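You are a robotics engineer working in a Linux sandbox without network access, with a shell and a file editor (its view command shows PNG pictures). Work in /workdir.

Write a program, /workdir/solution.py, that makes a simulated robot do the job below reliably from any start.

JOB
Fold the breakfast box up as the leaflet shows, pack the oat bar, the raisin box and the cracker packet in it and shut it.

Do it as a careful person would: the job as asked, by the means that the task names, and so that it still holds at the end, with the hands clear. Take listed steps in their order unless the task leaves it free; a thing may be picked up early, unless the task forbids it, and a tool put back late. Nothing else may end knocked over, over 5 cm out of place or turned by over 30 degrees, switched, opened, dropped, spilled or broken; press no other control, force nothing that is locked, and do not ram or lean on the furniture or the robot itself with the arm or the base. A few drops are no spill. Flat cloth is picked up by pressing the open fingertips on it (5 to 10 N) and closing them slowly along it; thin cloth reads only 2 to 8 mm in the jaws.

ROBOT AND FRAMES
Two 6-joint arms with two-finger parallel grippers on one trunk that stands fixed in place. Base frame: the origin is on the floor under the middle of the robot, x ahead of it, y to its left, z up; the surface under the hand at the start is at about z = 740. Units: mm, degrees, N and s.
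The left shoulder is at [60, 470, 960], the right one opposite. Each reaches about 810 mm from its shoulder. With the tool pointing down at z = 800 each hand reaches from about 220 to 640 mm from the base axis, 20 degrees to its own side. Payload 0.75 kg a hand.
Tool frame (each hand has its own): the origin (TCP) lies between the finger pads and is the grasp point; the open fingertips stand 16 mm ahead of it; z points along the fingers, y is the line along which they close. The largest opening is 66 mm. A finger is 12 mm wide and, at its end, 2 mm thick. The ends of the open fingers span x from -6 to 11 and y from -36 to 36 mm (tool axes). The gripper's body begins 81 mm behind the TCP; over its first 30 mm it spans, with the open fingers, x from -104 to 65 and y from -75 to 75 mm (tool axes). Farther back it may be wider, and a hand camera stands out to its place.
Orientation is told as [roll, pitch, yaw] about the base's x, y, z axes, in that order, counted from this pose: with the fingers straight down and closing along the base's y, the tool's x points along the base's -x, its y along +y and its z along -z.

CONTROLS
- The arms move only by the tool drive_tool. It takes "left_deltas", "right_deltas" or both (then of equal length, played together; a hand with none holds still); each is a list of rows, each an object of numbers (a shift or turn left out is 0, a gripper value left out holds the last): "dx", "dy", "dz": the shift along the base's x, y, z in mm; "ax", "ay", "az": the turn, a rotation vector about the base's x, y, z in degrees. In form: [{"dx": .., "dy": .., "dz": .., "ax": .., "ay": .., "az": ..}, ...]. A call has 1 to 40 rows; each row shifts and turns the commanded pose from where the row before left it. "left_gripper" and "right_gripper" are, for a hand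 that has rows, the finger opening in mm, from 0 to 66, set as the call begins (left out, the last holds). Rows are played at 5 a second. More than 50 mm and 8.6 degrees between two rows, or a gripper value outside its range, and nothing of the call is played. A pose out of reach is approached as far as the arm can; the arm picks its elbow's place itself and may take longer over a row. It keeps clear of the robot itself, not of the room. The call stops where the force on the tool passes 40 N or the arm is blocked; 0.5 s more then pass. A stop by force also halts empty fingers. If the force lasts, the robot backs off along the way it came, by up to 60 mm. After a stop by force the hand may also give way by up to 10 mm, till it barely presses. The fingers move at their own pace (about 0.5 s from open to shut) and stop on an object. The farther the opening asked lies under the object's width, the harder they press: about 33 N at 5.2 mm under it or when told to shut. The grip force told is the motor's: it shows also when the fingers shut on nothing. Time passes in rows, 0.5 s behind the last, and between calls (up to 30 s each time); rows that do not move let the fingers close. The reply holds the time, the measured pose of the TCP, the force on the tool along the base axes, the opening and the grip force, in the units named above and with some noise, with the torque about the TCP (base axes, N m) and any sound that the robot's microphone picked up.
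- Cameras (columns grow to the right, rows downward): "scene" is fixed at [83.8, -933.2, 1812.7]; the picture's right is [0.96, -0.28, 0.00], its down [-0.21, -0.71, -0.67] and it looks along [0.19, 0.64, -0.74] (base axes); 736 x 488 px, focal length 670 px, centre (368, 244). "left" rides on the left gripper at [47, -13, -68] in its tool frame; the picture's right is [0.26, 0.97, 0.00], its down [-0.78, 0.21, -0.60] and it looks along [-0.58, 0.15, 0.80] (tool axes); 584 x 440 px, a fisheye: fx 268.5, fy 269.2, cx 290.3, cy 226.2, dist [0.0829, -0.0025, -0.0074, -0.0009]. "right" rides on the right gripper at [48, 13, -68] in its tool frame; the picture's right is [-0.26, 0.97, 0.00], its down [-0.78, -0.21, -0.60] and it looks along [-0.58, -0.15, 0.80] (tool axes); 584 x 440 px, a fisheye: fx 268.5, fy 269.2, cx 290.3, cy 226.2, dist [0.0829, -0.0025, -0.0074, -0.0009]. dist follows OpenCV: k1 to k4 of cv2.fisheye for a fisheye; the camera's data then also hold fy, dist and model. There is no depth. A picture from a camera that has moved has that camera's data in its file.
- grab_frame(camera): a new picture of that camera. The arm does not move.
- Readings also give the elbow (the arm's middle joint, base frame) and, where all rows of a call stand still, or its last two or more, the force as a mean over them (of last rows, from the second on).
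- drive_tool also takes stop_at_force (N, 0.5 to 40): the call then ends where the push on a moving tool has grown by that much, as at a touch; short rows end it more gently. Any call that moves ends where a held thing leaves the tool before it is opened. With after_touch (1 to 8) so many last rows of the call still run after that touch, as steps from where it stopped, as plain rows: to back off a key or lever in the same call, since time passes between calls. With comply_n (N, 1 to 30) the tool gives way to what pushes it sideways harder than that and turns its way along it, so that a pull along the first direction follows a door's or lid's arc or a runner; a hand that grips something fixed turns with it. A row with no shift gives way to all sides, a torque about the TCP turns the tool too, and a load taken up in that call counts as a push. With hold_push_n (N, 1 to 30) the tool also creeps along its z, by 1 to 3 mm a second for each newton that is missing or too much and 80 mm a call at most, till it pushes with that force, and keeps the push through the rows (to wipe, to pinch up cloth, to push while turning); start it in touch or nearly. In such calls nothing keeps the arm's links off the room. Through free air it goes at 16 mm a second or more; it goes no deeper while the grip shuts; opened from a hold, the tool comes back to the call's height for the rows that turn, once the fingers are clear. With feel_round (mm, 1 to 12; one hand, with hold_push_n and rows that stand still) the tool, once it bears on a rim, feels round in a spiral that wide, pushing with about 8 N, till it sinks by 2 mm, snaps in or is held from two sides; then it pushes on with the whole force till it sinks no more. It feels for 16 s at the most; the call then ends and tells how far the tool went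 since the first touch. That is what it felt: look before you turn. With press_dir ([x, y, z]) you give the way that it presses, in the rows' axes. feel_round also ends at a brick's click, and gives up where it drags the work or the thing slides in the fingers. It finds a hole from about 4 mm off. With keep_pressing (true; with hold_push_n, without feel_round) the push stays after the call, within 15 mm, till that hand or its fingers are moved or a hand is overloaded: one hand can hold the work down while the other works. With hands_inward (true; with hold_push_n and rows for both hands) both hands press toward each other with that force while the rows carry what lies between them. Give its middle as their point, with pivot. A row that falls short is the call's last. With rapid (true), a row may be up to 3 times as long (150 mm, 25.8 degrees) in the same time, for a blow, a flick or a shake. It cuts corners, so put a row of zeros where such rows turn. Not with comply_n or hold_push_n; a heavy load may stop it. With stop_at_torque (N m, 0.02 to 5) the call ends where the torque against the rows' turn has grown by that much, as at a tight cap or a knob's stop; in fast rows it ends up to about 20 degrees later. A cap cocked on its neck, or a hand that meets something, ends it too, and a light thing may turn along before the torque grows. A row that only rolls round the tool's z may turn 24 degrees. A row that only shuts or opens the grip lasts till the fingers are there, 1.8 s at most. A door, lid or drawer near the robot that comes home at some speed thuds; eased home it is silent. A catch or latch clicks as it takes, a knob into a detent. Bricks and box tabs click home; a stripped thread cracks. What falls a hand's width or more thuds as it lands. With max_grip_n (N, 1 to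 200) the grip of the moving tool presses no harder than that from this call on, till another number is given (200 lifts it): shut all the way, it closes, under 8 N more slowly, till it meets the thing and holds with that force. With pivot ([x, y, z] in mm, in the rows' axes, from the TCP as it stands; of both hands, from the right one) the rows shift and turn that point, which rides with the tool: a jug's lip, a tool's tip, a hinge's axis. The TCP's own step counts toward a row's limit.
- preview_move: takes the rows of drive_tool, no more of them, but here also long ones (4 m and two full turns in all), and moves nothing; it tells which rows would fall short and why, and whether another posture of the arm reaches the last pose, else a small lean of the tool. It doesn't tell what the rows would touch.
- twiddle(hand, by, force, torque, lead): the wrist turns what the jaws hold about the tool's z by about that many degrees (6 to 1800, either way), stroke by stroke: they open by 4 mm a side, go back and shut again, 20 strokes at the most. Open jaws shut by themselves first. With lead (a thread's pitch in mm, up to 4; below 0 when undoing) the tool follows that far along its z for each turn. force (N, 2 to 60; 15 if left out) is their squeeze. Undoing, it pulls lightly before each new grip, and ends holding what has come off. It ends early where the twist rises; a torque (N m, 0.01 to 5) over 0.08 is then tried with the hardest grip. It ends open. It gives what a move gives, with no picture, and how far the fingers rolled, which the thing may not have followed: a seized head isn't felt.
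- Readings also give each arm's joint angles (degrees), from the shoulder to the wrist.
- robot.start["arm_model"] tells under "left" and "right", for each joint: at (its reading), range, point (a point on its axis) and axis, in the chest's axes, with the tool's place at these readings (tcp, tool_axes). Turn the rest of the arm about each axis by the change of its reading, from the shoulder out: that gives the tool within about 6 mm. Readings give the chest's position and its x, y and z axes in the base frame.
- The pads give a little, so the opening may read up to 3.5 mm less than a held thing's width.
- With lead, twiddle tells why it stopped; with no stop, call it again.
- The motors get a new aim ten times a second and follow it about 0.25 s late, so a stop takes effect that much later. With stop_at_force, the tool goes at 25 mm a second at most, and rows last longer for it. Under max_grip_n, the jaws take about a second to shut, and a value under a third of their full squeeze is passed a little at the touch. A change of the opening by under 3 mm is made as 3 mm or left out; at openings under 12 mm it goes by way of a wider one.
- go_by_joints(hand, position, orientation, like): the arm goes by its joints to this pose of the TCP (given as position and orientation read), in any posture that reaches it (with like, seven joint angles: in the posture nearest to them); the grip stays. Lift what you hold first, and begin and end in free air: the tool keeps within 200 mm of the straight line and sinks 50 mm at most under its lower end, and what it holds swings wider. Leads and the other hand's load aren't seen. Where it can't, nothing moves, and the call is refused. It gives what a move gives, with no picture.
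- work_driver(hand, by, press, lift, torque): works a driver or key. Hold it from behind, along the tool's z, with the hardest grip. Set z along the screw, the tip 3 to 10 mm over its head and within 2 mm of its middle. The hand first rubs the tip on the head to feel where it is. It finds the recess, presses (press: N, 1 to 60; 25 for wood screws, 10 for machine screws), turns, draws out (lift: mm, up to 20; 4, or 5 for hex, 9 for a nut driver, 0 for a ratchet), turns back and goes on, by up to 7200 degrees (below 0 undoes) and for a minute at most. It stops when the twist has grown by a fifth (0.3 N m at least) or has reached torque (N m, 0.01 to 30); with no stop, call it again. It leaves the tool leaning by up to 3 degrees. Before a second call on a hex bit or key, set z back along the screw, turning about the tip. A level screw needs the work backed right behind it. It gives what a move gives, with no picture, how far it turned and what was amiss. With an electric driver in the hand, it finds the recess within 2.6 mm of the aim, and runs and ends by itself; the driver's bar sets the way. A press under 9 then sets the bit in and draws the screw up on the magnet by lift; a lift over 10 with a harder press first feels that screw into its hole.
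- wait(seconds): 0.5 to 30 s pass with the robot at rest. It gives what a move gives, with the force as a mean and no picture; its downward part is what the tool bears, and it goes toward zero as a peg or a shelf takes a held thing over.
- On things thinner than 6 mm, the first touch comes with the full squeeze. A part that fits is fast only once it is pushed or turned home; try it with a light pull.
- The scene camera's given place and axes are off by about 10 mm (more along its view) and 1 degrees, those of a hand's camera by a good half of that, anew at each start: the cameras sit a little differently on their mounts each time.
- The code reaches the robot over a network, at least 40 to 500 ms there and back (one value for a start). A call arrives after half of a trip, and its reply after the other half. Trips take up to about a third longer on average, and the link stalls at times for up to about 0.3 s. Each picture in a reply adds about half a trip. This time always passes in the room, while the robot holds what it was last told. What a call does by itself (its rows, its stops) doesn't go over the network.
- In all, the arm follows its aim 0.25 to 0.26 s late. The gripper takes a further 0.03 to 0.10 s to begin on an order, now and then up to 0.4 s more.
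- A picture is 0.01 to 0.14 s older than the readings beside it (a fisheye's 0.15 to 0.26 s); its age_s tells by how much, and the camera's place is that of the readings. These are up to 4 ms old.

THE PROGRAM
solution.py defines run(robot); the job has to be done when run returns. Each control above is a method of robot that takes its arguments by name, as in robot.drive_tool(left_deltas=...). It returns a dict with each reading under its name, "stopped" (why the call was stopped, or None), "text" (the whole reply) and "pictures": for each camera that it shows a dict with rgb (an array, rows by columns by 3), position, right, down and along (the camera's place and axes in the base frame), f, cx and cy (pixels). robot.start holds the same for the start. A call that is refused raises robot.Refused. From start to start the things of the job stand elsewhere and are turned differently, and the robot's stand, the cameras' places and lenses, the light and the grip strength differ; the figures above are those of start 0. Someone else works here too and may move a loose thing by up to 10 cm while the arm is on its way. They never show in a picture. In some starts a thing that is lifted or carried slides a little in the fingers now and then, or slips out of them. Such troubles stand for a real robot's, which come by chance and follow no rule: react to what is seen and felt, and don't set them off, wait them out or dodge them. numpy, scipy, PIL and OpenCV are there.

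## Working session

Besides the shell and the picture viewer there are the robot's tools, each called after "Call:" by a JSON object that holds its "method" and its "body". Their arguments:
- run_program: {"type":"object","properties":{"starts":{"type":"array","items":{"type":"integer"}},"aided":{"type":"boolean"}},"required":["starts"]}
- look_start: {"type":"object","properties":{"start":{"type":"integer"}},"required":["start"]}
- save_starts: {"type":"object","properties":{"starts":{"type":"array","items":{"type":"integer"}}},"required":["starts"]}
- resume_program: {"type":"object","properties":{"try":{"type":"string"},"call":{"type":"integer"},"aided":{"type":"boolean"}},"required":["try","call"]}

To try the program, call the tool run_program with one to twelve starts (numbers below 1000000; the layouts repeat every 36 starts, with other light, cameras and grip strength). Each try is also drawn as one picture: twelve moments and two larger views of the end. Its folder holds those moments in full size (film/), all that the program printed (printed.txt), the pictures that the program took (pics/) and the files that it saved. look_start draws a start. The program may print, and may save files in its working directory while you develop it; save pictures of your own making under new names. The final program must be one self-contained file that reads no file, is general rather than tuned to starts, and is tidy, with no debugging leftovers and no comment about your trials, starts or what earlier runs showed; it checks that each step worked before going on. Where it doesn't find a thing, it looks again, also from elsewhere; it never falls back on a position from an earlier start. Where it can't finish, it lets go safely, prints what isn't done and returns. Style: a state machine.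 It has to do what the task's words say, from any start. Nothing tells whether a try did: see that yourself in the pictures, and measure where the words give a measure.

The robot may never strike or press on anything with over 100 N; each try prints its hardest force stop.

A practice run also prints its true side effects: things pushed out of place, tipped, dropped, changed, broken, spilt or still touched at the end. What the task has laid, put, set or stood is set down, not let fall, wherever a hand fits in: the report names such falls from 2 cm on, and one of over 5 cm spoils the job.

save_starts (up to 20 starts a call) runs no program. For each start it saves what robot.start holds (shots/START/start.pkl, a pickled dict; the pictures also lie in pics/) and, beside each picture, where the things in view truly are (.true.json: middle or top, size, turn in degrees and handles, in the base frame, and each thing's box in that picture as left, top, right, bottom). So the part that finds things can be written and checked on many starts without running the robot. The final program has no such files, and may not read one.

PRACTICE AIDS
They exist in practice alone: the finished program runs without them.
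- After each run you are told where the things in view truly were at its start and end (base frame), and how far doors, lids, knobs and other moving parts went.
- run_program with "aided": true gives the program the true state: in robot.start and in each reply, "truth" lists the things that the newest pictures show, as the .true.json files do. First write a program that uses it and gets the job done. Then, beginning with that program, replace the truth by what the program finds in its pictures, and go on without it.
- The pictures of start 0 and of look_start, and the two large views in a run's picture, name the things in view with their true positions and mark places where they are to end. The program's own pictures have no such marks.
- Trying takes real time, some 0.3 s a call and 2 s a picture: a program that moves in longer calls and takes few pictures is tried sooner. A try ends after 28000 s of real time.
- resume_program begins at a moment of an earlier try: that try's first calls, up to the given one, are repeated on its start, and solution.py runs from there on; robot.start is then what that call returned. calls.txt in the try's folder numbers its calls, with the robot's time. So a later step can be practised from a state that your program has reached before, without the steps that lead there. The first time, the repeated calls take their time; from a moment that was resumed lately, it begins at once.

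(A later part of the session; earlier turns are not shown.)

View /workdir/pics/setdowns2.png

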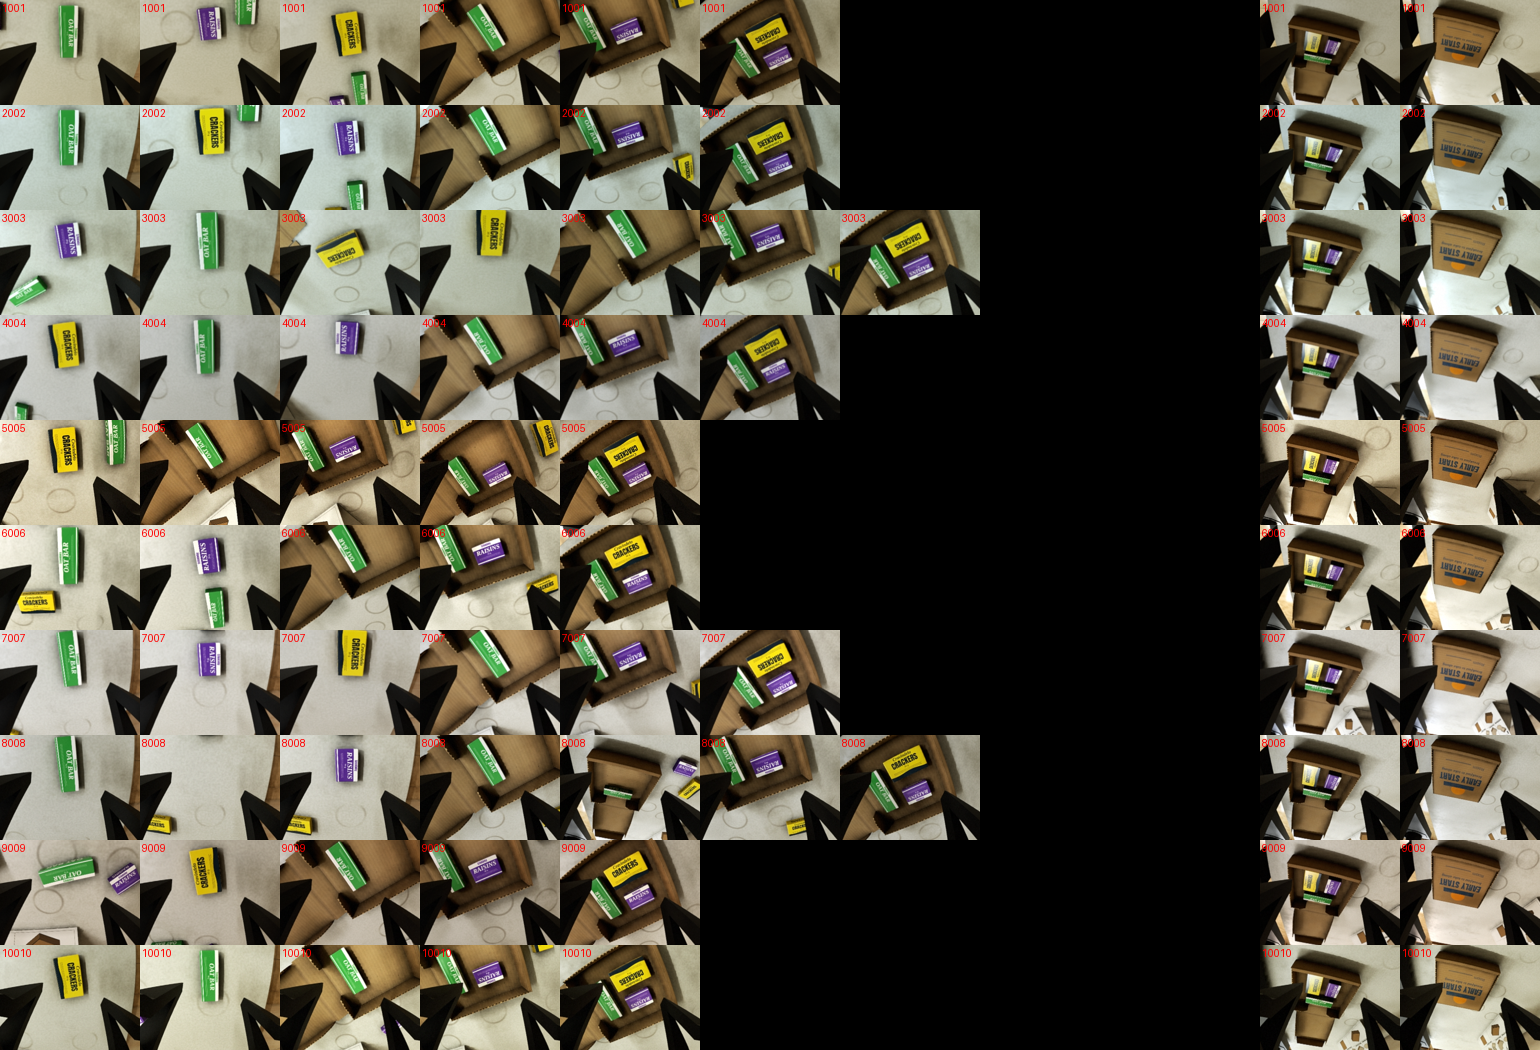

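```bash
cd /workdir; python3 -m py_compile solution.py && echo compiles; cmp solution.py runs/140_start1001/solution.py && cmp solution.py runs/139_start26/solution.py && echo "same file as in both validation batches"; grep -n -i "truth\|debug\|todo\|trial\|earlier run\|pickle\|open(\|imwrite\|\.save(" solution.py; grep -n "print(" solution.py; wc -l solution.py
```

```text
compiles
same file as in both validation batches
1106:            print("The box is folded, packed and shut.")
1110:            print(f"Gave up ({reason}). Not done: {', '.join(left)}.")
1117:            print(f"Setback at {STEPS[self.state]}: {reason}")
1237:    def footprint(self, name, margin, place=None):
1242:    def box_footprint(self, place=None):
1474:        areas = room + [np.vstack([self.box_footprint(), self.box_footprint(SIDE_PLACE["near"])])]
1475:        return any(overlap(self.footprint(name, 0, place), area) for area in areas)
1479:        things = [self.footprint(other, 0) for other in self.packets if other != name]
1495:        corners = np.column_stack([self.footprint(name, 0), np.full(4, TABLE)])
1498:            not any(overlap(corners[:, :2], self.footprint(other, 7, self.berth(other))) for other in later)
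1524:                outline = self.footprint(name, 0, spot)
1526:                        and not self.crowded(name, self.footprint(name, margin, spot)) \
1563:            swept = np.vstack([self.footprint(name, -3, start), self.footprint(name, 3, end)])
1565:                + (overlap(self.footprint(name, 0, end), self.box_footprint()) and self.state != "pack")
1621:                  - 20 * self.crowded(name, self.footprint(name, 3, place + 28 * way)))
2019 solution.py
```

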